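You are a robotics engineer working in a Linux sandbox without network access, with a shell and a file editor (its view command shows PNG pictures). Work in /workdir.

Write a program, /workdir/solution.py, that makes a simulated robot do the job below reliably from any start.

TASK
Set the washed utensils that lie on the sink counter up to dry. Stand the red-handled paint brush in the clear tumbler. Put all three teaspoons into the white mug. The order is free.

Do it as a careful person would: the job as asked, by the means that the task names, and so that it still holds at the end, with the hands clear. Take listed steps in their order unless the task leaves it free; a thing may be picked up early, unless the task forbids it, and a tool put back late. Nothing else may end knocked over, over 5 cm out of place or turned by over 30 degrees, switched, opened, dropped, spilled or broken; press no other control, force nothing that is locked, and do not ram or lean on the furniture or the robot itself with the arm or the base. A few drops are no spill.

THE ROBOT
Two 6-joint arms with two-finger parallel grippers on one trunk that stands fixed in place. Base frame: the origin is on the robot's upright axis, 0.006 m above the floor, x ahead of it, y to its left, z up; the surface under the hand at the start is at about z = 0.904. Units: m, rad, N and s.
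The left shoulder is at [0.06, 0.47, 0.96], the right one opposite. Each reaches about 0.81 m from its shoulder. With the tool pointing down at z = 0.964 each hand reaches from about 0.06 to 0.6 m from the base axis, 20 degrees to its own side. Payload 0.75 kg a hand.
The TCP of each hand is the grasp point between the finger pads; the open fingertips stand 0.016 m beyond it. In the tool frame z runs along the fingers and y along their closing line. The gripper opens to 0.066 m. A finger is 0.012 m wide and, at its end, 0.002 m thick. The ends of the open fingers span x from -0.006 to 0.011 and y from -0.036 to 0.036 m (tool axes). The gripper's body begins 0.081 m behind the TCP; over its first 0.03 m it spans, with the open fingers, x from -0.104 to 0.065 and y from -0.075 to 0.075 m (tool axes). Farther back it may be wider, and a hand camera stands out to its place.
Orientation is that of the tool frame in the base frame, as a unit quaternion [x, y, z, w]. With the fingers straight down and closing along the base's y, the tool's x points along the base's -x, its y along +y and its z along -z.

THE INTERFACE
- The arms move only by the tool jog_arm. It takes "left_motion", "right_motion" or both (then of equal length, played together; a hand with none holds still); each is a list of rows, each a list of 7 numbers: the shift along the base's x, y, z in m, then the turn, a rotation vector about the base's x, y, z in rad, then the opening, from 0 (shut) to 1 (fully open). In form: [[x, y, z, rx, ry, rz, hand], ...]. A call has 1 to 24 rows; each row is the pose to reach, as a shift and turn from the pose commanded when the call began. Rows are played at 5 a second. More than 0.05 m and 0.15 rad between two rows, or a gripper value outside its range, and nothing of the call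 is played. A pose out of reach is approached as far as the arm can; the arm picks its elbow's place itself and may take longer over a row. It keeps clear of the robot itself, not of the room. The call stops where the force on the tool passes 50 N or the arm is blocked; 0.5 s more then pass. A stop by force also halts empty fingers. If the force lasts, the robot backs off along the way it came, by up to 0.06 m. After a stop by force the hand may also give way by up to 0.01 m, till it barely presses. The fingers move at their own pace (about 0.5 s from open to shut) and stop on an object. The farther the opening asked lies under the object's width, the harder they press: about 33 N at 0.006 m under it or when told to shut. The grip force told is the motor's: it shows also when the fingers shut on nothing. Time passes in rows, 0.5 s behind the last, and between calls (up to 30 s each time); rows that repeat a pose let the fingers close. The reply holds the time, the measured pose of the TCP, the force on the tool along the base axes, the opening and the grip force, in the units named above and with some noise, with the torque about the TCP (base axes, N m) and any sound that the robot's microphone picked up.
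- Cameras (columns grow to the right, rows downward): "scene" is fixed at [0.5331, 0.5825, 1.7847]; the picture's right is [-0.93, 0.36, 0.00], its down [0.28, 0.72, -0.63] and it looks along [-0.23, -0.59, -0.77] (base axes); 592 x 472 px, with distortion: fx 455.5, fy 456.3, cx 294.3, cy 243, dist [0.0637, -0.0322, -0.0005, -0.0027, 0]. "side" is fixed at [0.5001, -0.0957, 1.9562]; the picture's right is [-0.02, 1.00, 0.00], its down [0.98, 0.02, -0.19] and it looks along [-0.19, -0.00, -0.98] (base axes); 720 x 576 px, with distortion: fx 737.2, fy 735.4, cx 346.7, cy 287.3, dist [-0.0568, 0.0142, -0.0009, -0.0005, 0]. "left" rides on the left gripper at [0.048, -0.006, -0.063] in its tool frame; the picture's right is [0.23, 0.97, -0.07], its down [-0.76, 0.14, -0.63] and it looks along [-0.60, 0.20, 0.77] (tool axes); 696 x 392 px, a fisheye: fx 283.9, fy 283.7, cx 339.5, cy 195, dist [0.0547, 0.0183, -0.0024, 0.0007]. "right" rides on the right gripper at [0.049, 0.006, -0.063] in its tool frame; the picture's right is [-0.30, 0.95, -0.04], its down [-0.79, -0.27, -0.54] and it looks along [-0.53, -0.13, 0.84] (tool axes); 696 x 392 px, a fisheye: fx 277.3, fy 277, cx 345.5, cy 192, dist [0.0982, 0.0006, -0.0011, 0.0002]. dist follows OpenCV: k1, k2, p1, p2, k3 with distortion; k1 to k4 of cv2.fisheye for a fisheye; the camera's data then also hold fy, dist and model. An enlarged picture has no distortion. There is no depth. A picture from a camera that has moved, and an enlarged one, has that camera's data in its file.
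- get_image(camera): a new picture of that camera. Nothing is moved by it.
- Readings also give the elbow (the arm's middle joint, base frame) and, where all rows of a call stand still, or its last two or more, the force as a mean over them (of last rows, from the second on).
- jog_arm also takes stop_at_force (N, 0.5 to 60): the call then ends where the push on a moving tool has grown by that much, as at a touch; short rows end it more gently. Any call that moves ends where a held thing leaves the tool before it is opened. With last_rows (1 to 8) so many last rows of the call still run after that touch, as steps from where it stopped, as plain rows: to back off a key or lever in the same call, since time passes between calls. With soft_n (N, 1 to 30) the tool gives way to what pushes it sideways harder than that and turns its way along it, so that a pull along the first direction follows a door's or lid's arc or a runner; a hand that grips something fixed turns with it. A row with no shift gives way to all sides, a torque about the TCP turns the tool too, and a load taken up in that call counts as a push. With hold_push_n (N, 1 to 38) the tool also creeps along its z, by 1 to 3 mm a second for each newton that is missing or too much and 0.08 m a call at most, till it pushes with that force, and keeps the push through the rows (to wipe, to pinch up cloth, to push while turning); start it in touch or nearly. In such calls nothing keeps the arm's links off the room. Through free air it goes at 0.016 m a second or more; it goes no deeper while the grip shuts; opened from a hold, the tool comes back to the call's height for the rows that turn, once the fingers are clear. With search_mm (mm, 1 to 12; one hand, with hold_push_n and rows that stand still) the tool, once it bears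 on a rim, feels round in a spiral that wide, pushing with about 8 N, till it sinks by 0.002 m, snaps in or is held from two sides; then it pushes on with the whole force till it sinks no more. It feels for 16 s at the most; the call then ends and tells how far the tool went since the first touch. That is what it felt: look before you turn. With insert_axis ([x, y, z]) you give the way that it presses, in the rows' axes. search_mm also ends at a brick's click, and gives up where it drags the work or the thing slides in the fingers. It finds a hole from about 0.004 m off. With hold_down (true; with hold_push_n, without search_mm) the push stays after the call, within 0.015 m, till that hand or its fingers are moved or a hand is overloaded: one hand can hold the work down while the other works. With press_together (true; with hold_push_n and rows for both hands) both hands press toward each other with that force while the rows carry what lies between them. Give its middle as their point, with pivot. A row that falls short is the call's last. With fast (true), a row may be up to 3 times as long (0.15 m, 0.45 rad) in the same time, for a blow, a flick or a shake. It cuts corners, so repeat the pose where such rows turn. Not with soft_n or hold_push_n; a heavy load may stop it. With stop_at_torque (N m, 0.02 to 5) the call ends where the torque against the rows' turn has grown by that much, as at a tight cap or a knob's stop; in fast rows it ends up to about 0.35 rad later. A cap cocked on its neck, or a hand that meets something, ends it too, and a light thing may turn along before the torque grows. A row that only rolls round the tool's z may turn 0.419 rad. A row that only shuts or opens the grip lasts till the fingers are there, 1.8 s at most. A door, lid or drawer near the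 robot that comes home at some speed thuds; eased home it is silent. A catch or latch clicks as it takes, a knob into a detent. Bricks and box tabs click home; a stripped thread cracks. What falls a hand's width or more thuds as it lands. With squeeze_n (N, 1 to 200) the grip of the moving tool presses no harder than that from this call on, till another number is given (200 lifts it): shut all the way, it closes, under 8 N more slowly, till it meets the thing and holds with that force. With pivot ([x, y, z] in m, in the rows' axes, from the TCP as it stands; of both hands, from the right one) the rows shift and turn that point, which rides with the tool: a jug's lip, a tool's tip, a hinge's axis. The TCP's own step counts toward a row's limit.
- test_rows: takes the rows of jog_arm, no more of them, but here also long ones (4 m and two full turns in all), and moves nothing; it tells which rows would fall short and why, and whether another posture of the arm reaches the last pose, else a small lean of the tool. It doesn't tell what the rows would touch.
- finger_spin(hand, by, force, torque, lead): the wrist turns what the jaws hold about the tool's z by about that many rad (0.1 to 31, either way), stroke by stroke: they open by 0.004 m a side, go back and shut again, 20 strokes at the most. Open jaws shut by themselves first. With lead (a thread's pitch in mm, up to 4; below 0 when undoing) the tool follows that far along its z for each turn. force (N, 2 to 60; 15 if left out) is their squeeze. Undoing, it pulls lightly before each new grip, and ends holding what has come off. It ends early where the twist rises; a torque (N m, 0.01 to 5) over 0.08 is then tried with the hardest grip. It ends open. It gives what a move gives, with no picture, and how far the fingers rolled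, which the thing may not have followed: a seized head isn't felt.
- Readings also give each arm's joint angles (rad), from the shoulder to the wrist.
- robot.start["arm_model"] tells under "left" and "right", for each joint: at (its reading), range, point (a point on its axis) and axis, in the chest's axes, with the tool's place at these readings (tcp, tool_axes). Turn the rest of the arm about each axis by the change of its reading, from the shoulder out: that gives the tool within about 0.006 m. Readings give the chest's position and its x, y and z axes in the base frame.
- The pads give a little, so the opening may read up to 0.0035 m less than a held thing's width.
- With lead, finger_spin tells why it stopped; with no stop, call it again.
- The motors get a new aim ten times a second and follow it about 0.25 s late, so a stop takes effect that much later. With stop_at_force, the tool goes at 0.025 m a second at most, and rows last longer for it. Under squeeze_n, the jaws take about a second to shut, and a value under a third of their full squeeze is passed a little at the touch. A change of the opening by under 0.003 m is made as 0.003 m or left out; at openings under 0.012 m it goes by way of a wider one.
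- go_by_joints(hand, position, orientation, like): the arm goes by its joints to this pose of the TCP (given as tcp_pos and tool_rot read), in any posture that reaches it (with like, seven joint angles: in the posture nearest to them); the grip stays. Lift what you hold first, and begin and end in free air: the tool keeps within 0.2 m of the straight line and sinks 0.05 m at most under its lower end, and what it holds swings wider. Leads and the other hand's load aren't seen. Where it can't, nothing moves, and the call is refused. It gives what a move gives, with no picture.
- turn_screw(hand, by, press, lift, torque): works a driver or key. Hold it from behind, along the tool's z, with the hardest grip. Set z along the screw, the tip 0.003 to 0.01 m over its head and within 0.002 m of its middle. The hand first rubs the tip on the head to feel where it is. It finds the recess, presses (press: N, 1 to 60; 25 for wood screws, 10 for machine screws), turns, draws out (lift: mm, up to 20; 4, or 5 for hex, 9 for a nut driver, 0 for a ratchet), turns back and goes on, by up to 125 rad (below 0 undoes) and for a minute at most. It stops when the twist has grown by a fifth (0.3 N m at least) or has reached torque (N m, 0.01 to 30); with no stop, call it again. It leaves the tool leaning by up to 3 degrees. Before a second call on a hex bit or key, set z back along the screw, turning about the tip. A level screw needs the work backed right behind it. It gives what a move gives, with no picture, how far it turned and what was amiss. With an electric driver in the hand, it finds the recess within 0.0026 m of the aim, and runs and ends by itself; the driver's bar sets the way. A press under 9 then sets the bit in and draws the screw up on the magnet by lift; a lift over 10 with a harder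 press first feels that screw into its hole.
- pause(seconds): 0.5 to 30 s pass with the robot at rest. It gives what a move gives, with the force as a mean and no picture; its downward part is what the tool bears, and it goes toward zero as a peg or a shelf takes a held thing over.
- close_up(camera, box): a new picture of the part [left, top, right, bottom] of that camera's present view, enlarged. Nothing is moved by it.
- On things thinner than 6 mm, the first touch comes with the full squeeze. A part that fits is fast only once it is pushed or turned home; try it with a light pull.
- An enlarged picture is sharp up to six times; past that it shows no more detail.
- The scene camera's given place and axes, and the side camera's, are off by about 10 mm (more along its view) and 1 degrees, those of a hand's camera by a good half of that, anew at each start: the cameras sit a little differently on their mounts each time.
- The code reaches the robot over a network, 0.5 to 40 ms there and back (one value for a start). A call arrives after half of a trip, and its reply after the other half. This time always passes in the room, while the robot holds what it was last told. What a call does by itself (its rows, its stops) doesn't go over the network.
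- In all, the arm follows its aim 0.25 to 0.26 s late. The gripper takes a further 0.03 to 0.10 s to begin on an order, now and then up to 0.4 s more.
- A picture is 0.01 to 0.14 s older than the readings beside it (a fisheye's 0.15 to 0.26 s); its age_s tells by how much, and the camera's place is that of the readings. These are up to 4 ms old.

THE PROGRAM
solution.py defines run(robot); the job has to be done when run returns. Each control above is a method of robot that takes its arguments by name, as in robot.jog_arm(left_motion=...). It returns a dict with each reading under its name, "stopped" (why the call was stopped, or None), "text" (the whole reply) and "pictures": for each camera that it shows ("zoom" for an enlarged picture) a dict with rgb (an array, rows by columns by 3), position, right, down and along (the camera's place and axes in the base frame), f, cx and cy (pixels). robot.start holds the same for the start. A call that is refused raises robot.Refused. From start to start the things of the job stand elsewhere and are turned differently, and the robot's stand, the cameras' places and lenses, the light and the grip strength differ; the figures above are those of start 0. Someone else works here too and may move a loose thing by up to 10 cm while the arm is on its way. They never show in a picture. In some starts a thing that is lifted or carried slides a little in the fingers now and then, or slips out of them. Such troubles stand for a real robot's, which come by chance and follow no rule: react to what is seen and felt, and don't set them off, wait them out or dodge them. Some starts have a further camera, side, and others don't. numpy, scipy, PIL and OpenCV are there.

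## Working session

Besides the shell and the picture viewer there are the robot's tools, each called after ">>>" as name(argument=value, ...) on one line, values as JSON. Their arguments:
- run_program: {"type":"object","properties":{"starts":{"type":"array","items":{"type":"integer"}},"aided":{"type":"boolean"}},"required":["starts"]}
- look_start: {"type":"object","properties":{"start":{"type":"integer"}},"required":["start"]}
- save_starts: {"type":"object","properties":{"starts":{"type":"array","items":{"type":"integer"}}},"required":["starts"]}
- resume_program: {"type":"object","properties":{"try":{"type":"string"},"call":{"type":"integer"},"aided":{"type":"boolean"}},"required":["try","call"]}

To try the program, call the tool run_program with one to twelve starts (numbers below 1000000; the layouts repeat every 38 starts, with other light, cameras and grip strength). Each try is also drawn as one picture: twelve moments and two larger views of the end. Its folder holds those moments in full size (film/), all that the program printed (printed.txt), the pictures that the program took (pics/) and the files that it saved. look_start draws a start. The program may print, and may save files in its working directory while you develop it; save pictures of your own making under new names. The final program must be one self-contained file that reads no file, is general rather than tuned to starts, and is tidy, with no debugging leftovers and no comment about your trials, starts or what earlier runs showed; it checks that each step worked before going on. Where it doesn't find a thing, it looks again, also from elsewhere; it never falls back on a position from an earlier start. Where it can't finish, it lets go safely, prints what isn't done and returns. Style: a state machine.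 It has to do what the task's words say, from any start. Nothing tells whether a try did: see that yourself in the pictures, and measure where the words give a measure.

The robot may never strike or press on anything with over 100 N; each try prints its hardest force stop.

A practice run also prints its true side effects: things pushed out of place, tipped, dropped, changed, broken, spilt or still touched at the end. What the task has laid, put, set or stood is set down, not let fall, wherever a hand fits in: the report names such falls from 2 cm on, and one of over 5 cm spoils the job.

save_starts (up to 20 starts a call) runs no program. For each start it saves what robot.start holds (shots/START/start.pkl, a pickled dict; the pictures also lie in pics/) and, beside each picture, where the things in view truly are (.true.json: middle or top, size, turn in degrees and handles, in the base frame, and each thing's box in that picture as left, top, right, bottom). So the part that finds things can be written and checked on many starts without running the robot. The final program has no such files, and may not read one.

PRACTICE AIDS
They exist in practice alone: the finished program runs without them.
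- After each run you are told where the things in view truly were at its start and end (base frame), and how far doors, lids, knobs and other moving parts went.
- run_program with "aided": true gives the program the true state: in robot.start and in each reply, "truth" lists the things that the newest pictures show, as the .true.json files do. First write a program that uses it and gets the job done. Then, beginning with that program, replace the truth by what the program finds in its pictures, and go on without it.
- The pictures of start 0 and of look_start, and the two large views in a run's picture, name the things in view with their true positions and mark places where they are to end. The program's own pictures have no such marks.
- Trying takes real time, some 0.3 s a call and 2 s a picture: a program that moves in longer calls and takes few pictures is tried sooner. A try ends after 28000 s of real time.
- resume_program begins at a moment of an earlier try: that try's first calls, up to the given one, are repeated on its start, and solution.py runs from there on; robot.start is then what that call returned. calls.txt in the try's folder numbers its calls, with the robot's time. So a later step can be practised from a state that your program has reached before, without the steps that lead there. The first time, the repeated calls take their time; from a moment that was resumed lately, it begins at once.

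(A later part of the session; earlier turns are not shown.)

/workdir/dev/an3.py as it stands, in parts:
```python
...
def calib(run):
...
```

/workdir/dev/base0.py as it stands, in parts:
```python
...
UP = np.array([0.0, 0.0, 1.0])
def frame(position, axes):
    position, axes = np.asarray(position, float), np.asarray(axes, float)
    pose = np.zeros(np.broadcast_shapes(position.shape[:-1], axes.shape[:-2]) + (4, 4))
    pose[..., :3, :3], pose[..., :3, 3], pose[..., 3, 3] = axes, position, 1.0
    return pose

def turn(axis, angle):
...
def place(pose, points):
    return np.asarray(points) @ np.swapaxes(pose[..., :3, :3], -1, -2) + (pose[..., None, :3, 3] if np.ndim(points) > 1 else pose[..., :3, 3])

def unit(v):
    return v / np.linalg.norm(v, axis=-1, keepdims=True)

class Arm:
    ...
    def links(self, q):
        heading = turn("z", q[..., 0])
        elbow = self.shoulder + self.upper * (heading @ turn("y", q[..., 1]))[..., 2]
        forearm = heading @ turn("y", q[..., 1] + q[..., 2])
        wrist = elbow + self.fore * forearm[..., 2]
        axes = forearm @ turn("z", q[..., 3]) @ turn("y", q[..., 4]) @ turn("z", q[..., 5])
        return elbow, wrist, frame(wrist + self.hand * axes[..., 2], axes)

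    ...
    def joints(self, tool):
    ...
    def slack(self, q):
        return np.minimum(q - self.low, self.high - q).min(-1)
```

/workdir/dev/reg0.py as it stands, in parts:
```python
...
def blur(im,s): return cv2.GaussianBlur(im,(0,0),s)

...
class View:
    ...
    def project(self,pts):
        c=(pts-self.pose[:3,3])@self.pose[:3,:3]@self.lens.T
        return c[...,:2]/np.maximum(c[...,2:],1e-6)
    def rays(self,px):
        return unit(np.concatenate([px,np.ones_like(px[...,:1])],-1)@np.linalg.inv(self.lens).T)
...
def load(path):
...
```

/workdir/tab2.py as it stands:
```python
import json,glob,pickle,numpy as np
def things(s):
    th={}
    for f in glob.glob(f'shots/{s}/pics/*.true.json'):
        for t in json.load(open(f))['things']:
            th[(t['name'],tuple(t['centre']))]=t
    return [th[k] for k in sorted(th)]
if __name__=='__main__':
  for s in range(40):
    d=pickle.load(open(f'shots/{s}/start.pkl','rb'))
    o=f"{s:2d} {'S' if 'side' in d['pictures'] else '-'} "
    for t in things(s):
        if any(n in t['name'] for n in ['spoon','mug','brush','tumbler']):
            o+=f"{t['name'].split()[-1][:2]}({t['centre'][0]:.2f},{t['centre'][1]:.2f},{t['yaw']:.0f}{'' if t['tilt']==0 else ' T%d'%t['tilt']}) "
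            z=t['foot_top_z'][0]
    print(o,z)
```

View /tmp/a.jpg

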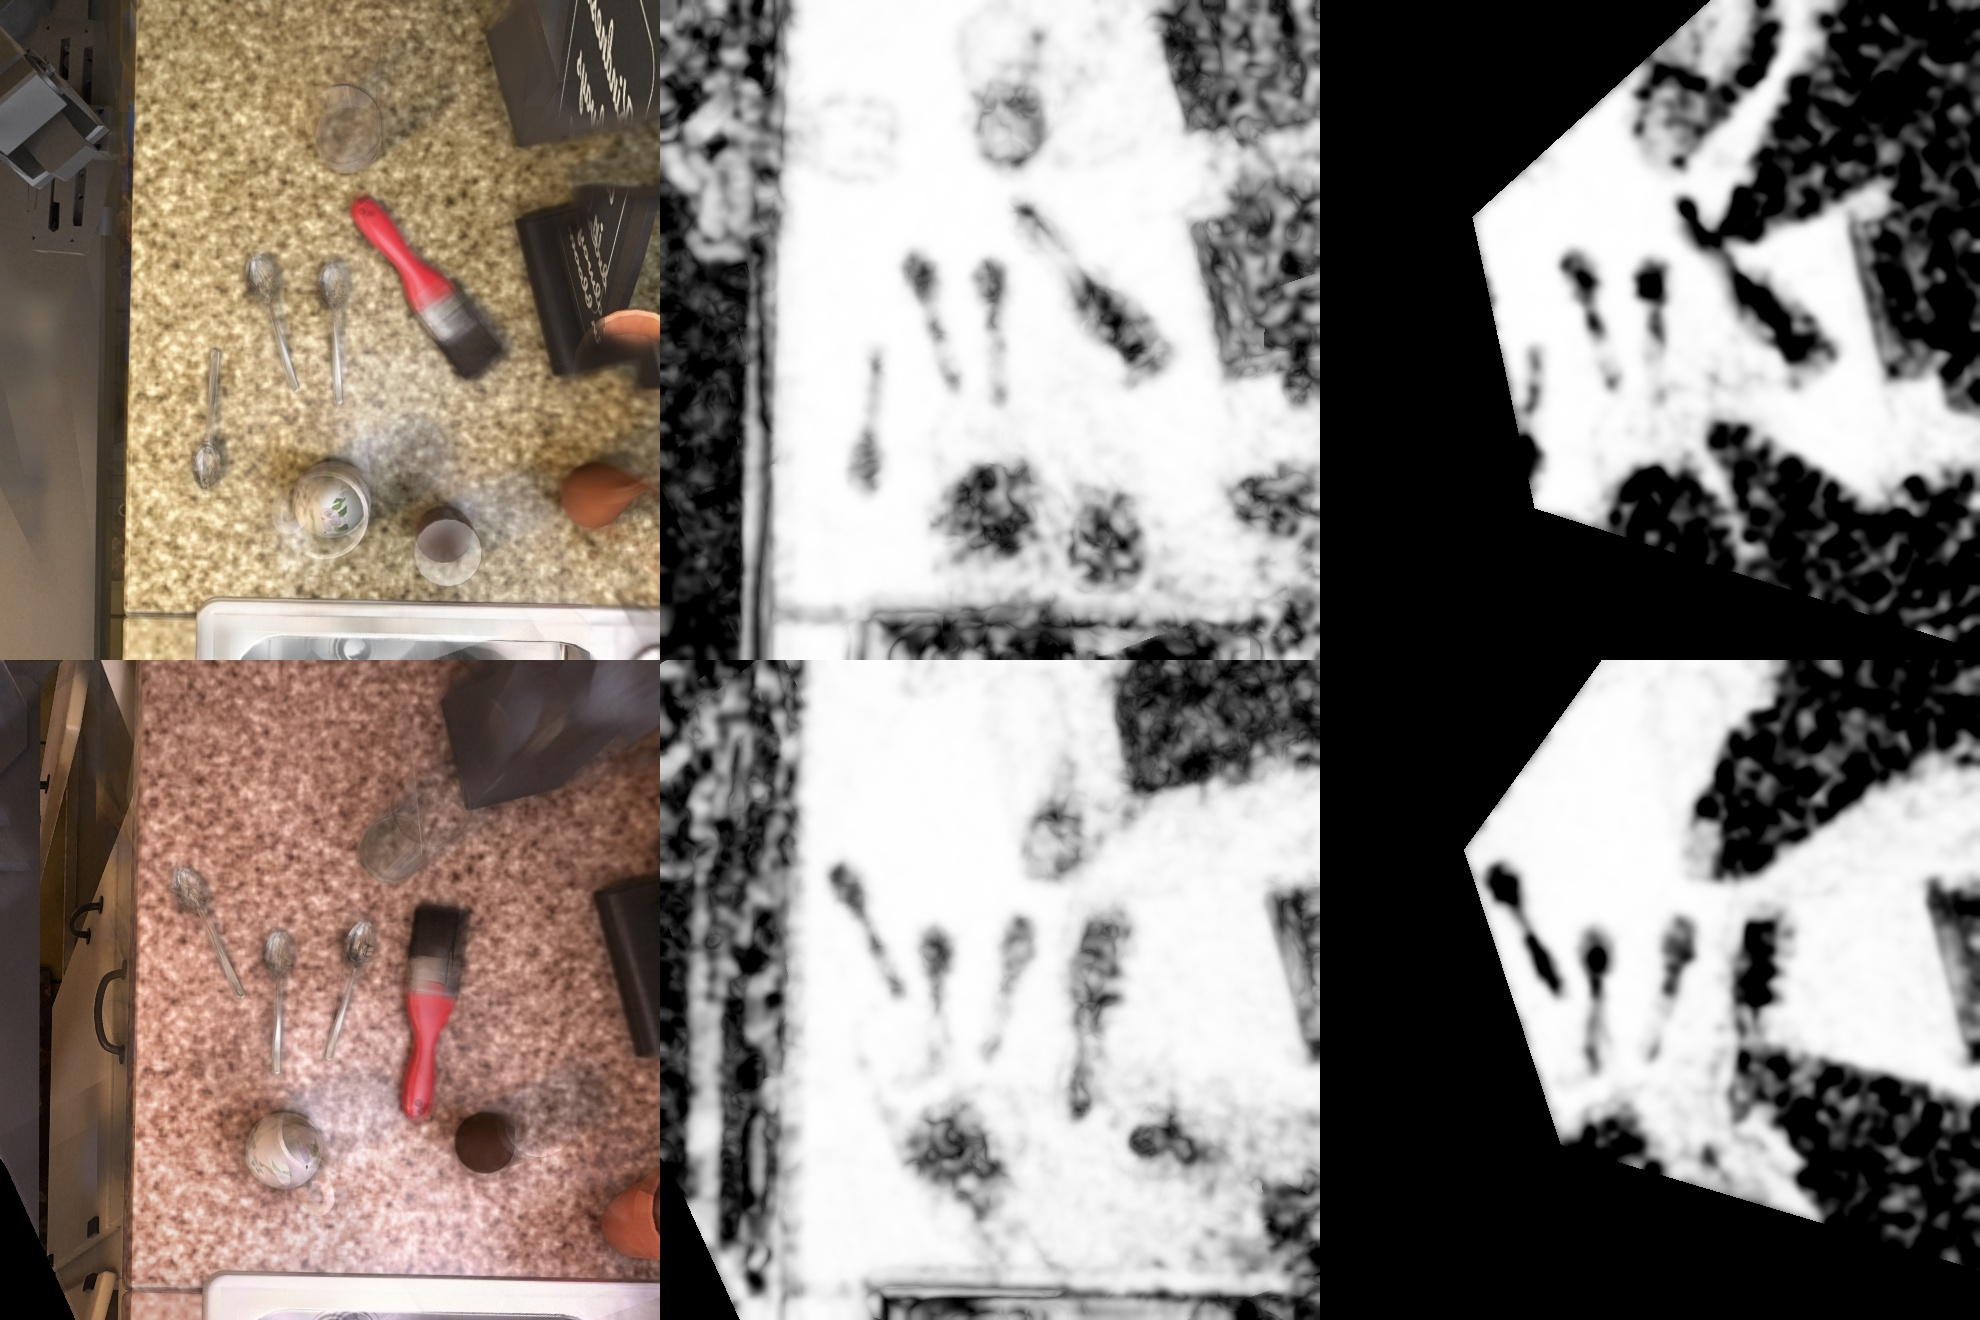

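```bash
cd /workdir/dev && cat > an6.py <<'E'
from an3 import *
def strip(v,cen,yaw,z,L,W,res):
    u,w=np.meshgrid(np.arange(-L,L,res),np.arange(-W,W,res))
    P=np.stack([cen[0]+u*np.cos(yaw)-w*np.sin(yaw),cen[1]+u*np.sin(yaw)+w*np.cos(yaw),u*0+z],-1)
    px=v.project(P).astype(np.float32)
    return cv2.remap(v.rgb,px[...,0],px[...,1],cv2.INTER_CUBIC)[...,::-1]
def fingermask(v,X):
    if v.cam in('scene','side'): return
    P=v.pose; v.pose=X; w=v.d['read'][v.cam+'_opening']/2
    for sg in (-1,1):
        pts=np.array([[x,sg*(w+y),z] for x,y,z in [(-.003,-.001,.017),(.008,-.001,.017),(.008,.004,.017),(-.012,-.001,-.045),(.026,.024,-.045),(.03,-.001,-.045),(-.012,.024,-.045),(.03,.03,-.045)]])
        cv2.fillConvexPoly(v.clear,cv2.convexHull(np.clip(v.project(pts),-5000,5000).astype(np.int32)),0)
    v.pose=P
if __name__=='__main__':
    S=np.array([-70,-68,-64,-56,-44,-30,-15,0,10,18,23,26,29,33,39,46,54,61,66,69,70.])
    Wd=np.array([1.5,3.5,4.5,4.7,4.7,4.4,3.8,3,2.5,2.4,2.6,4.5,8,11,13.5,14.5,13.5,10.5,7,3.5,1.5])
    Hh=np.array([2,2,2,3,4,6,8,10,11,11,10,9,9,9,9,9,9,9,9,9,9.])
    def outline(Wd,Hh):
        a=np.c_[S,Wd,Hh]; b=a[::-1]*[1,-1,1]; o=np.vstack([a,b,a[:1]])*1e-3
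        t=np.linspace(0,len(o)-1,4*(len(o)-1)+1)
        return np.stack([np.interp(t,np.arange(len(o)),o[:,k]) for k in range(3)],-1)
    items=[]
    for r in ('004_start0','004_start5','004_start1'):
        s,z0,c,views,X,X0=calib(r)
        for v in views: fingermask(v,X); v.G=np.dstack(np.gradient(blur(v.grey,1.0))[::-1])*cv2.erode(v.clear,np.ones((5,5)))[...,None]
        for t in s['truth']:
            if t['name']=='teaspoon': items.append([views,np.array([*t['centre'][:2],np.radians(t['yaw'])]),np.zeros(3)])
    def sc(o,views,p):
        P=o@turn('z',p[2]).T+[p[0],p[1],0]; tot=0; wt=np.linalg.norm(np.diff(o,axis=0),axis=1)
        for v in views:
            px=v.project(P).astype(np.float32); t=unit(np.diff(px,axis=0)+1e-9); m=(px[1:]+px[:-1])/2
            g=np.stack([ndimage.map_coordinates(v.G[...,k],m[:,::-1].T,order=1) for k in (0,1)],-1)
            tot=tot+wt*np.abs(g[:,0]*t[:,1]-g[:,1]*t[:,0])
        return tot
    for it in range(3):
        o=outline(Wd,Hh)
        for I in items:
            cands=[I[2]] if it else [np.array([a,b,0]) for a in np.arange(-12,13,2.) for b in np.arange(-12,13,3.)]
            f=lambda x:-sc(o,I[0],I[1]+x*[1e-3,1e-3,.01]).sum()
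            x=min(cands,key=f); I[2]=optimize.minimize(f,x,method='Nelder-Mead',options=dict(initial_simplex=x+np.vstack([np.zeros(3),np.eye(3)*1.5]),xatol=0.05,fatol=0.1)).x
        print(np.array([I[2] for I in items]).round(1).tolist())
        for k in range(len(S)):
            best=None
            for dw,dh in [(0,0),(.3,0),(-.3,0),(0,.7),(0,-.7),(0,1.5),(0,-1.5),(.8,0),(-.8,0)]:
                w2,h2=Wd.copy(),Hh.copy(); w2[k]+=dw; h2[k]+=dh; o=outline(w2,h2)
                val=sum(sc(o,I[0],I[1]+I[2]*[1e-3,1e-3,.01]).sum() for I in items)
                if best is None or val>best[0]: best=(val,w2,h2)
            _,Wd,Hh=best
    print(np.c_[S,Wd,Hh].T.round(1))
    I=items[0]; p=I[1]+I[2]*[1e-3,1e-3,.01]; ims=[]
    for v in I[0]:
        im=strip(v,p,p[2],0.007,0.08,0.025,0.00025)
        if (im.sum(2)>0).mean()>0.9: ims.append(im)
    cv2.imwrite('/tmp/a.jpg',np.vstack([np.hstack(ims[i:i+3]) for i in range(0,min(12,len(ims)//3*3),3)]))
E
time python3 an6.py
```

```text
004_start0 dz 0.0002 X [ 0.004 -0.006  0.005  0.005  0.005 -0.001] off [-0.     0.001  0.003  0.038  0.036 -0.046]
004_start5 dz -0.0016 X [ 0.008  0.004 -0.013 -0.002 -0.008  0.001] off [-0.     0.005 -0.001  0.02   0.03   0.065]
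004_start1 dz -0.0016 X [ 0.004 -0.002 -0.001  0.004 -0.002  0.002] off [ 0.    -0.     0.003  0.052  0.006  0.075]
[[-12.4, 4.9, 1.4], [-11.9, 6.0, 2.0], [-13.9, 5.4, 1.6], [-8.5, 3.9, 0.4], [-8.2, 4.1, 0.2], [-8.6, 2.5, 1.7], [-10.1, 11.1, 3.1], [-9.2, 11.8, 3.1], [-10.4, 12.5, 2.2]]
[[-12.5, 4.9, 1.6], [-12.4, 6.3, 2.7], [-13.5, 5.5, 2.2], [-8.4, 3.8, 0.4], [-8.8, 4.3, 1.1], [-8.4, 2.7, 1.6], [-10.1, 11.1, 2.9], [-9.3, 11.7, 3.1], [-9.9, 12.9, 2.4]]
[[-12.5, 4.9, 1.7], [-12.4, 6.3, 2.6], [-13.5, 5.4, 2.1], [-8.3, 3.8, 0.3], [-8.7, 4.3, 1.0], [-8.4, 3.1, 1.8], [-10.0, 11.1, 2.7], [-9.3, 11.8, 2.9], [-9.8, 12.8, 3.1]]
[[-70.  -68.  -64.  -56.  -44.  -30.  -15.    0.   10.   18.   23.   26.   29.   33.   39.   46.   54.   61.   66.   69.   70. ]
 [  1.2   3.5   4.5   3.9   3.9   3.6   2.7   1.9   1.7   1.6   2.9   4.5   8.   11.5  13.8  14.2  13.2  10.5   7.8   3.5   1.5]
 [ -1.    6.5  -2.5   3.7   1.8   4.5   8.   11.5  13.2  14.   12.2   7.5  13.5   9.    8.3   9.    9.7   9.7   9.   13.5   4.5]]
real	0m15.500s
user	0m14.971s
sys	0m0.738s
```

View /tmp/a.jpg

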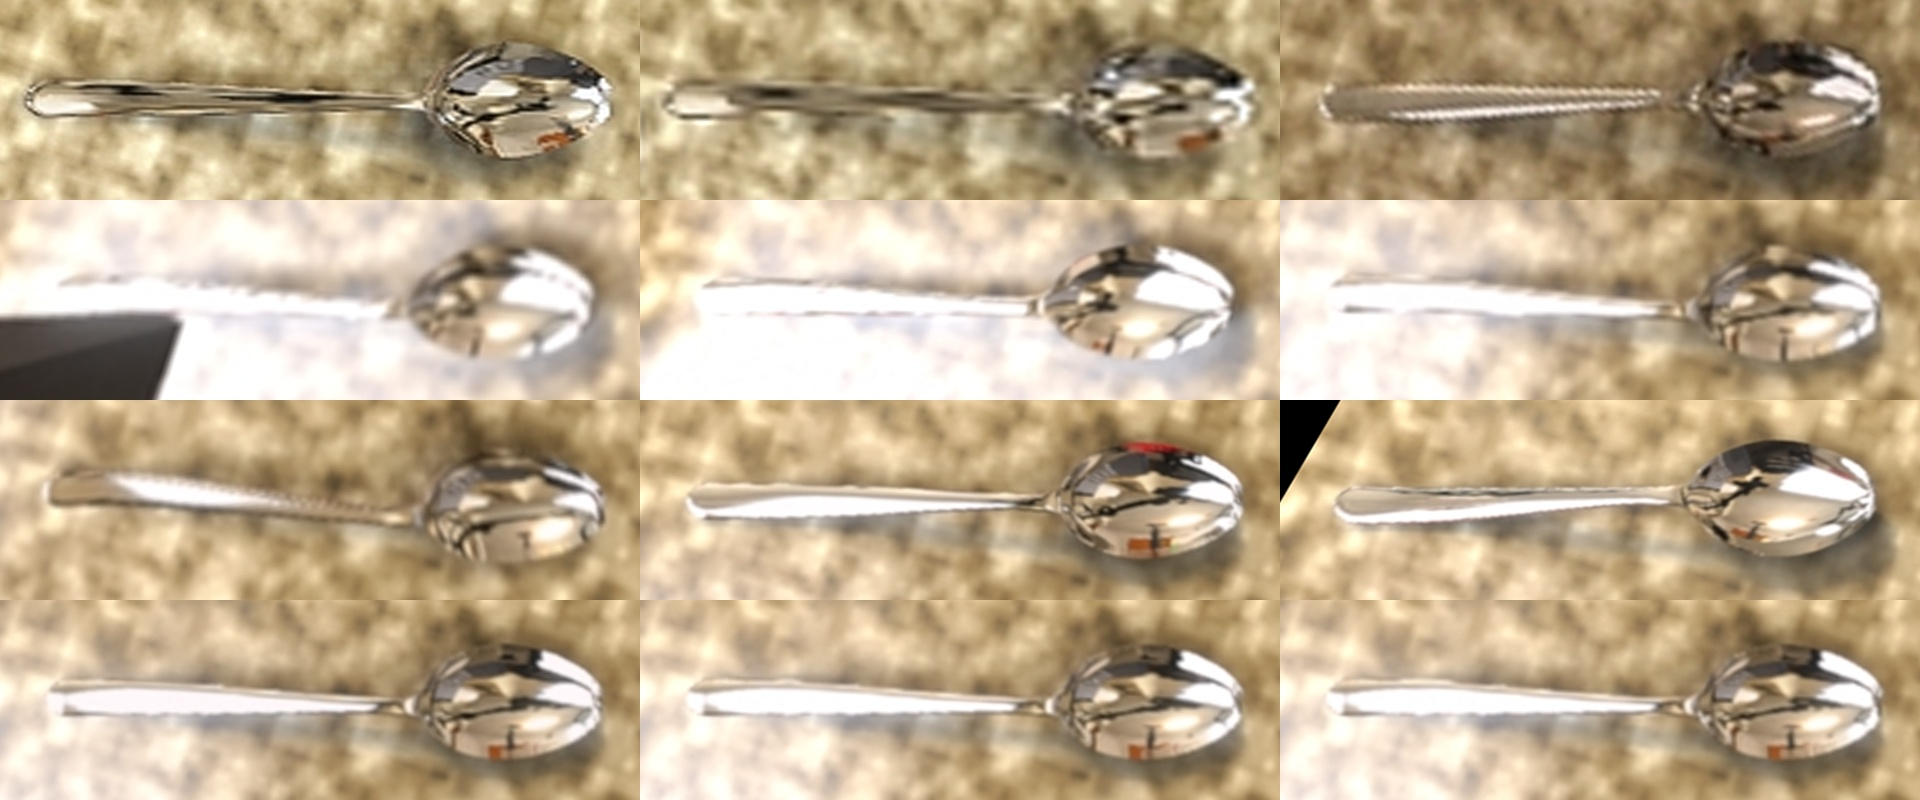

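```bash
cd /workdir/dev && cat > an7.py <<'E'
from an6 import *
s,z0,c,views,X,X0=calib('004_start0')
t=[t for t in s['truth'] if t['name']=='paint brush'][0]
p=np.array([t['centre'][0]-.0125,t['centre'][1]+.006,np.radians(t['yaw'])+0.015]); ims=[]
for v in views[:10]:
    im=strip(v,p,p[2],0.008,0.12,0.035,0.00025)
    if (im.sum(2)>0).mean()>0.75:
        for k in range(0,im.shape[1],80): cv2.line(im,(k,0),(k,10),(0,255,0)); cv2.putText(im,str(k//4-120),(k,25),0,0.4,(0,255,0))
        for k in range(20,im.shape[0],40): cv2.line(im,(0,k),(10,k),(0,255,0))
        ims.append(im)
A=np.hstack([ims[0],ims[-1]])
# upright slices through the containers, facing the camera
out=[]
for name in ('tumbler','transfer-wrapped mug'):
    t=[t for t in s['truth'] if t['name']==name][0]; cen=np.array([t['centre'][0]-.0125,t['centre'][1]+.0055,0])
    cand=[]
    for v in views:
        px=v.project(cen+[0,0,0.05]); h,w=v.grey.shape; d=unit(cen-v.pose[:3,3]); fingermask(v,X)
        if 60<px[0]<w-60 and 60<px[1]<h-60 and v.clear[int(px[1]),int(px[0])]: cand.append((-d[2],v))
    cand.sort(key=lambda a:a[0])
    for _,v in (cand[0],cand[1]):
        d=unit((cen-v.pose[:3,3])*[1,1,0]); r=np.cross(d,UP)
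        u,w=np.meshgrid(np.arange(-.06,.06,.00025),np.arange(0.13,-0.03,-.00025))
        px=v.project(cen+u[...,None]*r+w[...,None]*UP).astype(np.float32)
        im=cv2.remap(v.rgb,px[...,0],px[...,1],cv2.INTER_CUBIC)[...,::-1].copy()
        for k in range(0,480,40): cv2.line(im,(k,515),(k,525),(0,255,0)); cv2.line(im,(k,155),(k,165),(0,255,0))
        out.append(im)
cv2.imwrite('/tmp/a.jpg',np.vstack([A,np.hstack(out)]))
E
sed -i 's/cv2.INTER_CUBIC)\[...,::-1\]$/cv2.INTER_CUBIC)[...,::-1].copy()/' an6.py; python3 an7.py
```

```text
004_start0 dz 0.0002 X [ 0.004 -0.006  0.005  0.005  0.005 -0.001] off [-0.     0.001  0.003  0.038  0.036 -0.046]
```

View /tmp/a.jpg

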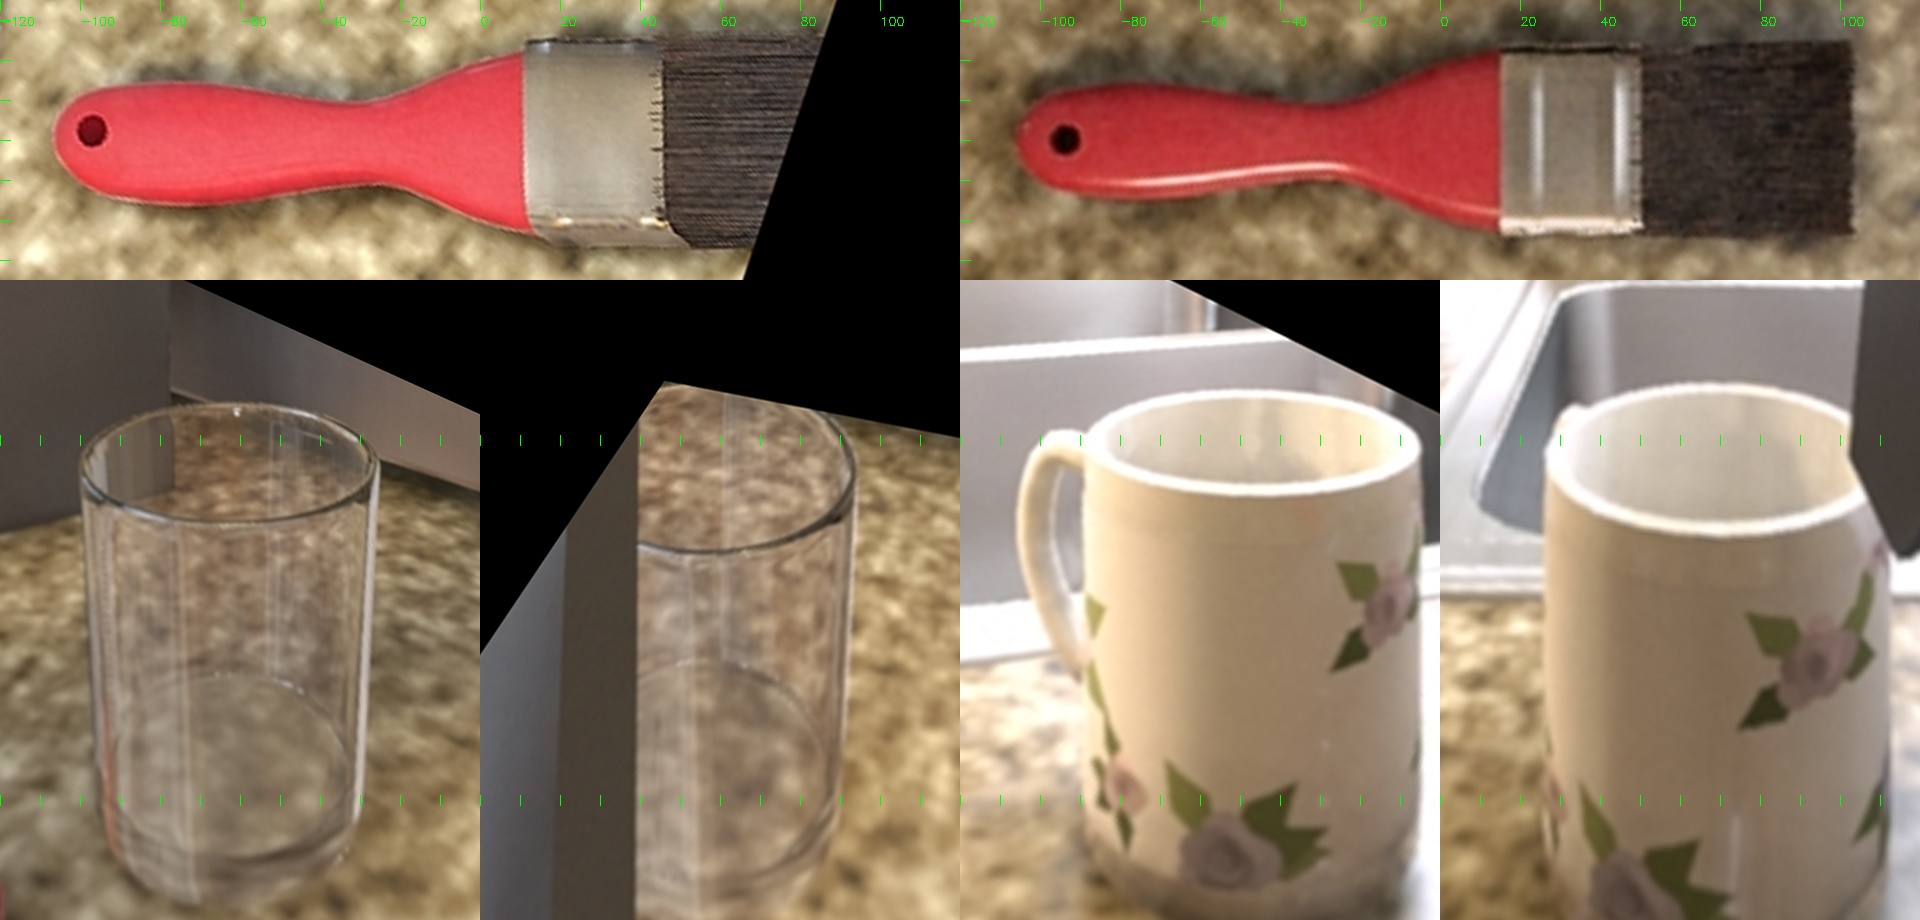

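```bash
cd /workdir/dev && cat > an8.py <<'E'
from an6 import *
s,z0,c,views,X,X0=calib('004_start0')
tool=views[10].pose@np.linalg.inv(X)
log=pickle.load(open('../runs/003_start0/log.pkl','rb'))
v=View(log[7][1]['pictures']['zoom']); v.pose=views[4].pose
cam=X[:3,3]-0.011*X[:3,2]
def boxes(w): return [((-.032,.032),(-.075,.075),(-.115,-.081)),((-.115,-.06),(-.023,.023),(-.145,-.094)),((-.06,0),(-.015,.015),(-.14,-.11)),tuple((a-.012,a+.012) for a in cam),((-.035,.035),(-.035,.035),(-.24,-.115)),((-.015,.03),(w-.01,w+.04),(-.081,-.044)),((-.002,.008),(w,w+.003),(.006,.016))]
ims=[]
for v,w in ((v,0),(views[5],.033)):
    im=cv2.resize((255*(v.rgb[...,::-1]/255.)**0.6).astype(np.uint8),None,fx=1.5,fy=1.5,interpolation=cv2.INTER_CUBIC)
    for b,col in zip(boxes(w),[(0,0,255),(0,255,0),(255,0,0),(0,255,255),(255,0,255),(255,255,0),(255,255,255)]):
        P=np.array([[x,y,z] for x in b[0] for y in b[1] for z in b[2]]); px=(v.project(place(tool,P))*1.5).astype(int)
        for i in range(8):
            for k in (1,2,4):
                if not i&k: cv2.line(im,tuple(px[i].tolist()),tuple(px[i|k].tolist()),col,1,cv2.LINE_AA)
    ims.append(im[:714])
cv2.imwrite('/tmp/a.jpg',np.hstack(ims))
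# cabinet corner
a=View(s['pictures']['scene']);a.pose=views[4].pose;b=View(s['pictures']['side']);b.pose=views[9].pose
def tri(pa,pb):
    da=a.pose[:3,:3]@a.rays(np.array(pa,float));db=b.pose[:3,:3]@b.rays(np.array(pb,float))
    t=np.linalg.lstsq(np.c_[da,-db],b.pose[:3,3]-a.pose[:3,3],rcond=None)[0]; return a.pose[:3,3]+t[0]*da,b.pose[:3,3]+t[1]*db
print(tri((106,86),(108,500)))
E
python3 an8.py
```

```text
004_start0 dz 0.0002 X [ 0.004 -0.006  0.005  0.005  0.005 -0.001] off [-0.     0.001  0.003  0.038  0.036 -0.046]
(array([ 0.584, -0.315,  0.367]), array([ 0.56 , -0.316,  0.364]))
```

View /tmp/a.jpg

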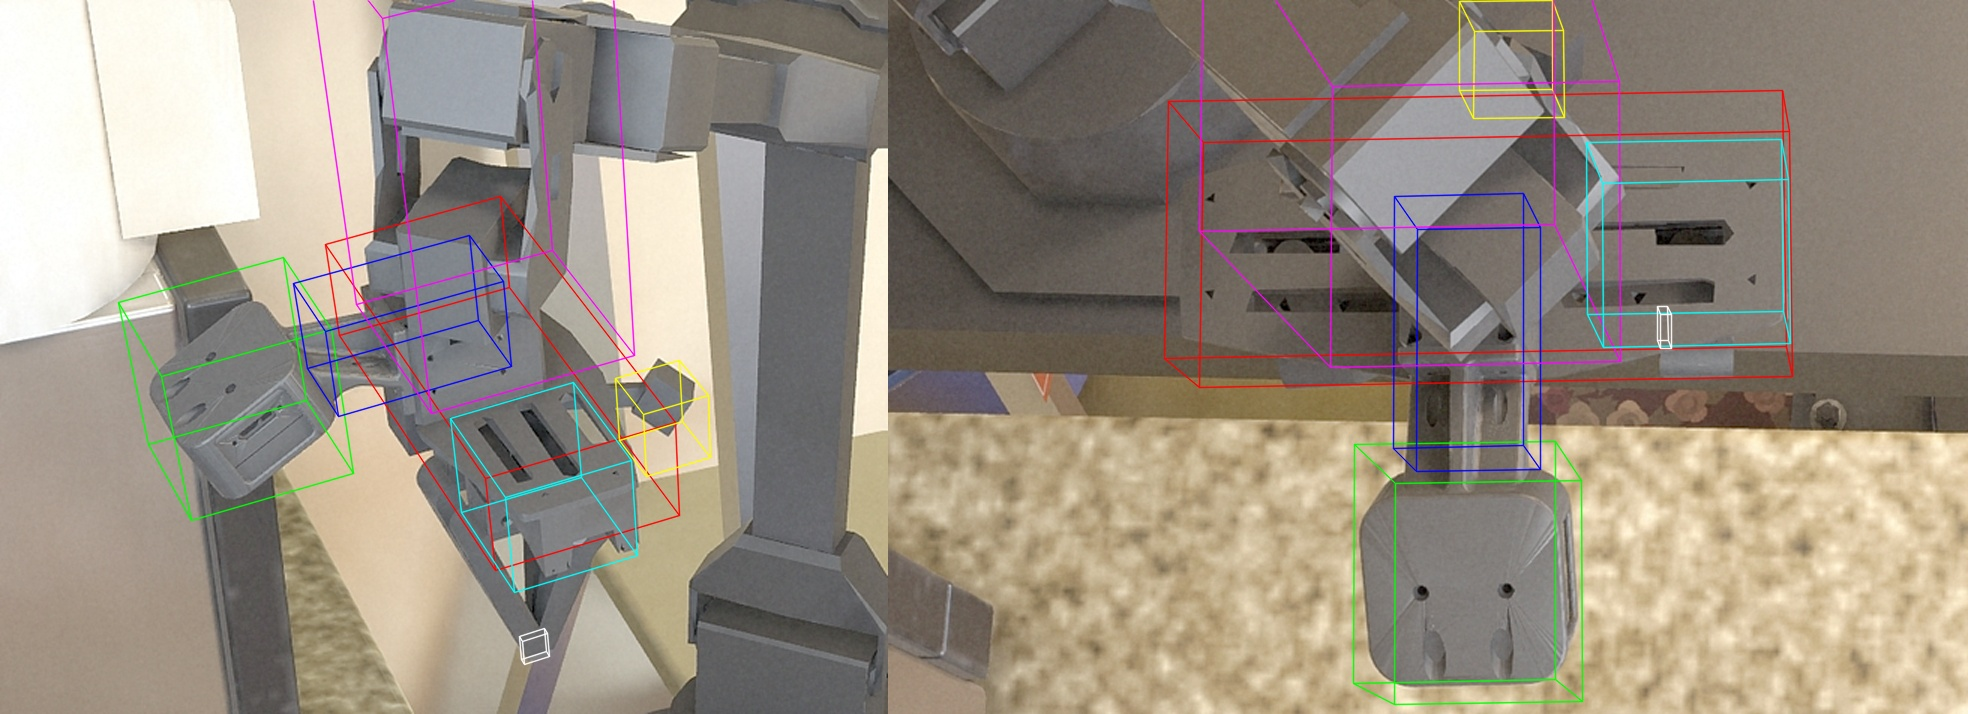

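```bash
cd /workdir/dev && cat > collect2.py <<'E'
import pickle, time
def run(robot):
    s=robot.start; log=[]
    th=s['truth']
    pts=np.array([t['centre'] for t in th if any(n in t['name'] for n in ['spoon','mug','brush','tumbler'])])
    z0=[t for t in th if 'brush' in t['name']][0]['foot_top_z'][0]
    c=pts.mean(0); side='left' if c[1]>0.2 else 'right'; c[2]=z0
    arm=Arm(s,side)
    def read(r): return frame(r[side+'_tcp_pos'],Rotation.from_quat(r[side+'_tool_rot']).as_matrix())
    st={'cmd':read(s),'r':s}
    def move(T,g=1.0,hold=1):
        q0,q1=arm.joints(st['cmd']),arm.joints(T)
        n=int(np.abs(q1-q0).sum()/0.12+np.linalg.norm(T[:3,3]-st['cmd'][:3,3])/0.1)+1
        P=list(arm.tool(np.linspace(q0,q1,n+1)[1:]))+[T]*hold
        while P:
            part,P=P[:24],P[24:]
            C=st['cmd']
            rows=[[*map(float,p[:3,3]-C[:3,3]),*map(float,Rotation.from_matrix(p[:3,:3]@C[:3,:3].T).as_rotvec()),g] for p in part]
            r=robot.jog_arm(**{side+'_motion':rows}); st['cmd']=part[-1]; st['r']=r
            if r['stopped'] or 'reach' in r['text']: print(r['text'])
        log.append((q1,arm.joints(read(r)),r[side+'_joint angles'],r[side+'_force'],r[side+'_torque'],hold))
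    rng=np.random.default_rng(1); n=0
    while n<16:
        p=c+np.array([rng.uniform(-0.14,0.02),rng.uniform(-0.12,0.15),rng.uniform(0.17,0.2)])
        az=rng.uniform(-np.pi,np.pi); tilt=rng.uniform(0,0.9)
        R=Rotation.from_rotvec(np.array([np.cos(az),np.sin(az),0])*tilt).as_matrix()@turn('z',rng.uniform(-1.5,1.5))@turn('y',np.pi)
        T=frame(p,R); q=arm.joints(T)
        if arm.slack(q)<0.1 or R[0,2]<-0.2: continue
        if arm.tool(np.linspace(arm.joints(st['cmd']),q,20))[:,2,3].min()<z0+0.15: continue
        move(T); n+=1
        move(T,hold=4)
        d=rng.choice([-1,1],6)*0.012
        for k in range(1,6): move(arm.tool(q+k*d*[1,1,0.7,1,1,1]))
    pickle.dump((s,log),open('log.pkl','wb'))
E
cat base0.py collect2.py > ../solution.py
```

```text
(no output)
```

>>> run_program(starts=[2,7], aided=true)

```text
start 2: the simulator could not run this start; take another

start 7: the simulator could not run this start; take another
```

```bash
cd /workdir; ls -la runs runs/005* 2>/dev/null | head -30; cd dev; cat > t.py <<'E'
from base0 import *
import pickle,sys
sys.path.insert(0,'..')
import os; os.chdir('..')
from tab2 import things
for st in (2,7):
    s=pickle.load(open(f'shots/{st}/start.pkl','rb')); th=things(st)
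    c=np.mean([t['centre'] for t in th if any(n in t['name'] for n in ['spoon','mug','brush','tumbler'])],0); c[2]=0.91
    arm=Arm(s,'right'); rng=np.random.default_rng(1); ok=0
    for i in range(1000):
        p=c+np.array([rng.uniform(-0.14,0.02),rng.uniform(-0.12,0.15),rng.uniform(0.17,0.2)])
        az=rng.uniform(-np.pi,np.pi); tilt=rng.uniform(0,0.9)
        R=Rotation.from_rotvec(np.array([np.cos(az),np.sin(az),0])*tilt).as_matrix()@turn('z',rng.uniform(-1.5,1.5))@turn('y',np.pi)
        ok+=arm.slack(arm.joints(frame(p,R)))>0.1
    print(st,ok)
E
python3 t.py; free -m; ps aux --sort=-%mem | head -5 | cut -c1-150
```

```text
runs:
total 36
drwxr-xr-x 9 agent agent 4096 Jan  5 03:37 .
drwxr-xr-x 7 agent agent 4096 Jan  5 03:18 ..
drwxr-xr-x 4 agent agent 4096 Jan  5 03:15 003_start0
drwxr-xr-x 4 agent agent 4096 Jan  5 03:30 004_start0
drwxr-xr-x 4 agent agent 4096 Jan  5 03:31 004_start1
drwxr-xr-x 4 agent agent 4096 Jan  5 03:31 004_start3
drwxr-xr-x 4 agent agent 4096 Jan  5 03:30 004_start5
drwxr-xr-x 4 agent agent 4096 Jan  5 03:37 005_start2
drwxr-xr-x 4 agent agent 4096 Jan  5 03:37 005_start7

runs/005_start2:
total 24
drwxr-xr-x 4 agent agent 4096 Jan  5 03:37 .
drwxr-xr-x 9 agent agent 4096 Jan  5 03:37 ..
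drwxr-xr-x 2 agent agent 4096 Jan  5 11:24 .link
drwxr-xr-x 2 agent agent 4096 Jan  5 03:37 pics
-rw-r--r-- 1 agent agent    0 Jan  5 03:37 printed.txt
-rw-r--r-- 1 agent agent 5139 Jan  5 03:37 solution.py

runs/005_start7:
total 24
drwxr-xr-x 4 agent agent 4096 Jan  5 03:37 .
drwxr-xr-x 9 agent agent 4096 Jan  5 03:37 ..
drwxr-xr-x 2 agent agent 4096 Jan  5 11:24 .link
drwxr-xr-x 2 agent agent 4096 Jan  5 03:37 pics
-rw-r--r-- 1 agent agent    0 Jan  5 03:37 printed.txt
-rw-r--r-- 1 agent agent 5139 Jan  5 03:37 solution.py
2 399
7 293
               total        used        free      shared  buff/cache   available
Mem:            3983         381        3546          13         275        3602
Swap:              0           0           0
USER       PID %CPU %MEM    VSZ   RSS TTY      STAT START   TIME COMMAND
root         1  0.1  0.3  64712 12688 ?        S<Ll 02:32   1:00 /process_api --firecracker-init --addr 0.0.0.0:2024 --max-ws-buffer-size 32768 --bloc
agent      451  0.0  0.1   5844  4736 ?        Ss   02:33   0:00 bash /dev/fd/3
agent     1990  0.0  0.1   7112  4244 ?        R    11:24   0:00 ps aux --sort=-%mem
```

```bash
cd /workdir/dev && cat > t.py <<'E'
import pickle,sys,os,signal
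sys.path.insert(0,'/workdir'); os.chdir('/workdir')
from tab2 import things
import solution, traceback
class R:
    def __init__(s,st): s.start=pickle.load(open(f'/workdir/shots/{st}/start.pkl','rb')); s.start['truth']=things(st); s.n=0
    def jog_arm(s,**k): s.n+=1; return s.start
def h(*a): raise TimeoutError
signal.signal(signal.SIGALRM,h)
rs=[R(2),R(7)]; os.chdir('/tmp')
for r in rs:
    signal.alarm(5)
    try: solution.run(r); print('ended',r.n)
    except TimeoutError: print('stuck in the sampling loop after',r.n,'calls')
E
timeout 60 python3 t.py
sed -i 's/    while n<16:/    t0=time.time()\n    for attempt in range(400):\n        if n>=16 or time.time()-t0>400: break/; s/min()<z0+0.15: continue/min()<z0+0.115: continue/; s/rng.uniform(0.17,0.2)/rng.uniform(0.185,0.21)/' collect2.py && cat base0.py collect2.py > ../solution.py && timeout 60 python3 t.py
```

```text
stuck in the sampling loop after 51 calls
stuck in the sampling loop after 31 calls
ended 118
ended 122
```

>>> run_program(starts=[2,7], aided=true)

```text
start 2: the program ran to its end; ended at 182 s after 118 calls; force stops 0; side effects: none; picture: runs/006_start2/film.png
truly, at the start (base frame, m): teaspoon middle [0.442, -0.118, 0.917], turned -82.0 degrees; transfer-wrapped mug middle [0.506, -0.255, 0.957], turned 152.0 degrees; teaspoon middle [0.507, -0.125, 0.917], turned -104.0 degrees; teaspoon middle [0.581, -0.097, 0.917], turned -110.0 degrees; paint brush middle [0.389, -0.109, 0.918], turned -93.0 degrees; tumbler middle [0.471, 0.002, 0.955], turned -88.0 degrees; paper towel roll middle [0.439, -0.557, 1.344], turned 177.0 degrees
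truly, at the end (base frame, m): teaspoon middle [0.442, -0.118, 0.917], turned -82.0 degrees; transfer-wrapped mug middle [0.572, -0.27, 0.957], turned 152.0 degrees; teaspoon middle [0.507, -0.125, 0.917], turned -104.0 degrees; teaspoon middle [0.581, -0.097, 0.917], turned -110.0 degrees; paint brush middle [0.389, -0.109, 0.918], turned -93.0 degrees; tumbler middle [0.471, 0.002, 0.955], turned -88.0 degrees; jar of cloves middle [0.642, 0.089, 0.954], turned 142.0 degrees; spoon drawer middle [0.498, -0.16, 0.754], slid to 0.0 (shut 0.0, open 0.351)
truly, parts that move: spoon drawer slides from 0 (shut) to 351 (open) mm: 0 at the start, 0 to 0 on the way, 0 at the end

start 7: the program ran to its end; ended at 196 s after 122 calls; force stops 0; side effects: none; picture: runs/006_start7/film.png
truly, at the start (base frame, m): teaspoon middle [0.533, -0.171, 0.921], turned -67.0 degrees; transfer-wrapped mug middle [0.572, 0.0, 0.961], turned -94.0 degrees; teaspoon middle [0.599, -0.147, 0.921], turned -91.0 degrees; teaspoon middle [0.427, -0.127, 0.921], turned 108.0 degrees; paint brush middle [0.691, -0.187, 0.922], turned 108.0 degrees; tumbler middle [0.554, -0.357, 0.956], turned -105.0 degrees
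truly, at the end (base frame, m): teaspoon middle [0.533, -0.171, 0.921], turned -67.0 degrees; transfer-wrapped mug middle [0.572, 0.0, 0.961], turned -94.0 degrees; teaspoon middle [0.599, -0.147, 0.921], turned -91.0 degrees; teaspoon middle [0.427, -0.127, 0.921], turned 108.0 degrees; paint brush middle [0.691, -0.187, 0.922], turned 108.0 degrees; tumbler middle [0.554, -0.357, 0.956], turned -105.0 degrees; tall steel canister middle [0.733, -0.402, 1.058], turned -134.0 degrees; jar of cloves middle [0.673, 0.035, 0.96], turned 158.0 degrees; spoon drawer middle [0.584, -0.215, 0.758], slid to 0.0 (shut 0.0, open 0.351); tall steel canister lid middle [0.733, -0.402, 1.193], turned -134.0 degrees; chalkboard sign middle [0.849, -0.218, 1.085], turned -119.0 degrees; terracotta pot middle [0.848, 0.023, 1.043], turned -158.0 degrees; terracotta pot middle [0.848, 0.023, 1.001], turned -158.0 degrees; terracotta pot middle [0.848, 0.023, 0.959], turned -158.0 degrees
truly, parts that move: spoon drawer slides from 0 (shut) to 351 (open) mm: 0 at the start, 0 to 0 on the way, 0 at the end
```

```bash
cd /workdir/dev && cat > an9.py <<'E'
from base0 import *
import pickle
np.set_printoptions(precision=1,suppress=True,linewidth=200)
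for run in ('006_start2','006_start7'):
    s,log=pickle.load(open(f'../runs/{run}/log.pkl','rb')); arm=Arm(s,'right')
    C=np.array([l[0] for l in log]); Q=np.array([l[1] for l in log]); e=(C-Q)*1e3
    dq=np.diff(Q,axis=0,prepend=Q[:1])*1e3; dc=np.diff(C,axis=0,prepend=C[:1])*1e3
    if run.endswith('7'):
        for i in range(7,29): print(np.sign(dc[i].round(3)).astype(int),e[i],dq[i].clip(-99,99),log[i][3])
    el,wr,T=arm.links(Q); rw=np.linalg.norm((wr-arm.shoulder)[:,:2],axis=1)
    for j in range(6):
        up=dq[:,j]>5; dn=dq[:,j]<-5
        print(j,'up %.1f±%.1f down %.1f±%.1f'%(e[up,j].mean(),e[up,j].std(),e[dn,j].mean(),e[dn,j].std()),'slope vs reach',np.polyfit(rw[up],e[up,j],1),np.polyfit(rw[dn],e[dn,j],1))
E
python3 an9.py
```

```text
0 up 3.3±4.5 down 1.4±5.4 slope vs reach [-54.8  27.8] [-63.4  27.8]
1 up 13.2±4.7 down -26.8±7.7 slope vs reach [18.3  5.3] [-97.   15.4]
2 up -10.7±8.5 down -24.2±9.2 slope vs reach [-77.8  22.1] [-103.9   21.4]
3 up -3.6±10.2 down 6.0±9.7 slope vs reach [ 96.4 -43.3] [155.8 -66.6]
4 up 10.4±7.5 down -1.1±10.6 slope vs reach [-51.1  32.9] [ 95.1 -40.9]
5 up 9.6±6.1 down -3.3±7.2 slope vs reach [-93.   47.9] [-98.8  41.2]
[-1  1 -1  1  1  1] [  4.4  12.9 -24.9  -8.3  13.3   5. ] [-99.  99. -99.  99.  99.  99.] [-18.1, -8.0, -12.2]
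[0 0 0 0 0 0] [  4.4  12.9 -24.9  -8.3  13.3   5. ] [0. 0. 0. 0. 0. 0.] [-17.6, -8.4, -12.8]
[-1  1 -1  1  1  1] [  6.8  10.  -16.9 -13.3   7.4   3.7] [-14.4  14.8 -16.4  17.   17.8  13.3] [-16.8, -8.3, -10.9]
[-1  1 -1  1  1  1] [  3.6   6.8 -12.7  -5.3   4.3   6.1] [ -8.9  15.2 -12.6   4.   15.2   9.5] [-17.2, -8.2, -12.1]
[-1  1 -1  1  1  1] [  4.1   9.5 -16.5  -7.5   6.1   4.9] [-12.5   9.3  -4.6  14.2  10.1  13.3] [-10.1, -4.4, -4.9]
[-1  1 -1  1  1  1] [  6.3  13.2 -26.8 -11.4  13.9   5.4] [-14.2   8.4   1.9  15.8   4.2  11.5] [-18.4, -7.3, -10.9]
[-1  1 -1  1  1  1] [  2.7  11.4 -22.1  -3.7   9.2   2.7] [ -8.4  13.7 -13.1   4.4  16.8  14.7] [-21.3, -9.1, -14.1]
[-1 -1  1  1 -1  1] [  3.6 -26.   -8.   -4.6   0.2   3.8] [-99. -99.  99.  99. -99.  99.] [21.0, 6.1, 6.5]
[0 0 0 0 0 0] [  3.6 -26.   -8.4  -4.7   0.5   3.9] [ 0.  -0.   0.4  0.  -0.3 -0.2] [20.7, 6.0, 7.3]
[-1  1 -1  1  1  1] [  3.5 -12.7 -19.2  -2.1  13.   10.3] [-12.   -1.3   2.4   9.4  -0.5   5.7] [5.4, 2.1, -2.0]
[-1  1 -1  1  1  1] [  2.7  -1.8 -21.9  -2.4   7.7   4. ] [-11.1   1.1  -5.7  12.3  17.3  18.2] [-11.7, -2.0, -8.4]
[-1  1 -1  1  1  1] [  3.4  11.7 -31.5  -7.2  15.6   7.8] [-12.7  -1.5   1.2  16.8   4.1   8.2] [-16.3, -2.4, -8.5]
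[-1  1 -1  1  1  1] [  2.5  14.8 -26.5  -0.3  13.1   5.6] [-11.1   9.  -13.4   5.1  14.6  14.3] [-6.1, -1.8, -0.8]
[-1  1 -1  1  1  1] [  3.4  11.  -22.1  -4.8   6.9   8.4] [-12.9  15.8 -12.8  16.5  18.1   9.1] [-13.8, -2.8, -4.9]
[ 1  1 -1  1  1  1] [  4.7  12.6 -20.9   8.8  11.6  -7. ] [ 27.   18.2 -15.   99.   99.   99. ] [-18.0, -4.3, -7.6]
[0 0 0 0 0 0] [  4.7  12.6 -20.9   8.8  11.6  -7. ] [0. 0. 0. 0. 0. 0.] [-17.6, -4.9, -8.6]
[ 1  1  1  1  1 -1] [  6.1  14.7 -12.6   6.5   7.8  -8.4] [ 10.6  10.    0.1  14.3  15.8 -10.6] [-3.8, -0.6, 0.8]
[ 1  1  1  1  1 -1] [  4.8  15.9 -15.1  11.5  15.2  -6.1] [ 13.4  10.7  11.    7.    4.6 -14.3] [2.6, -0.1, 4.0]
[ 1  1  1  1  1 -1] [  6.   17.  -21.4   3.9  16.   -2.8] [ 10.8  10.9  14.6  19.6  11.3 -15.3] [-6.6, -1.3, -0.6]
[ 1  1  1  1  1 -1] [  6.   19.6 -18.8   9.5  15.6  -6.7] [12.   9.4  5.8  6.4 12.4 -8.1] [1.6, 0.2, 4.7]
[ 1  1  1  1  1 -1] [  6.4  21.7 -25.9   4.9  21.3  -2.3] [ 11.6  10.   15.5  16.6   6.3 -16.3] [0.4, 0.2, 4.9]
[ 1  1 -1 -1 -1  1] [  0.2  19.  -48.2   4.3  19.8   2.8] [ 99.  99. -99. -99. -99.  99.] [-10.0, -13.7, -6.6]
0 up 4.5±4.5 down 0.8±6.6 slope vs reach [-88.7  45.2] [-60.7  27. ]
1 up 12.7±6.0 down -27.0±6.7 slope vs reach [ 89.8 -28.2] [-70.7   2.4]
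2 up -16.7±13.2 down -17.4±11.8 slope vs reach [-213.3   80.9] [-125.2   37.9]
3 up -4.1±10.7 down 3.5±14.0 slope vs reach [191.5 -88.2] [156.1 -66.9]
4 up 8.9±10.0 down -4.2±13.7 slope vs reach [ 79.9 -28.3] [141.6 -64. ]
5 up 7.6±8.7 down -6.1±8.7 slope vs reach [-119.6   59.1] [-183.7   79. ]
```

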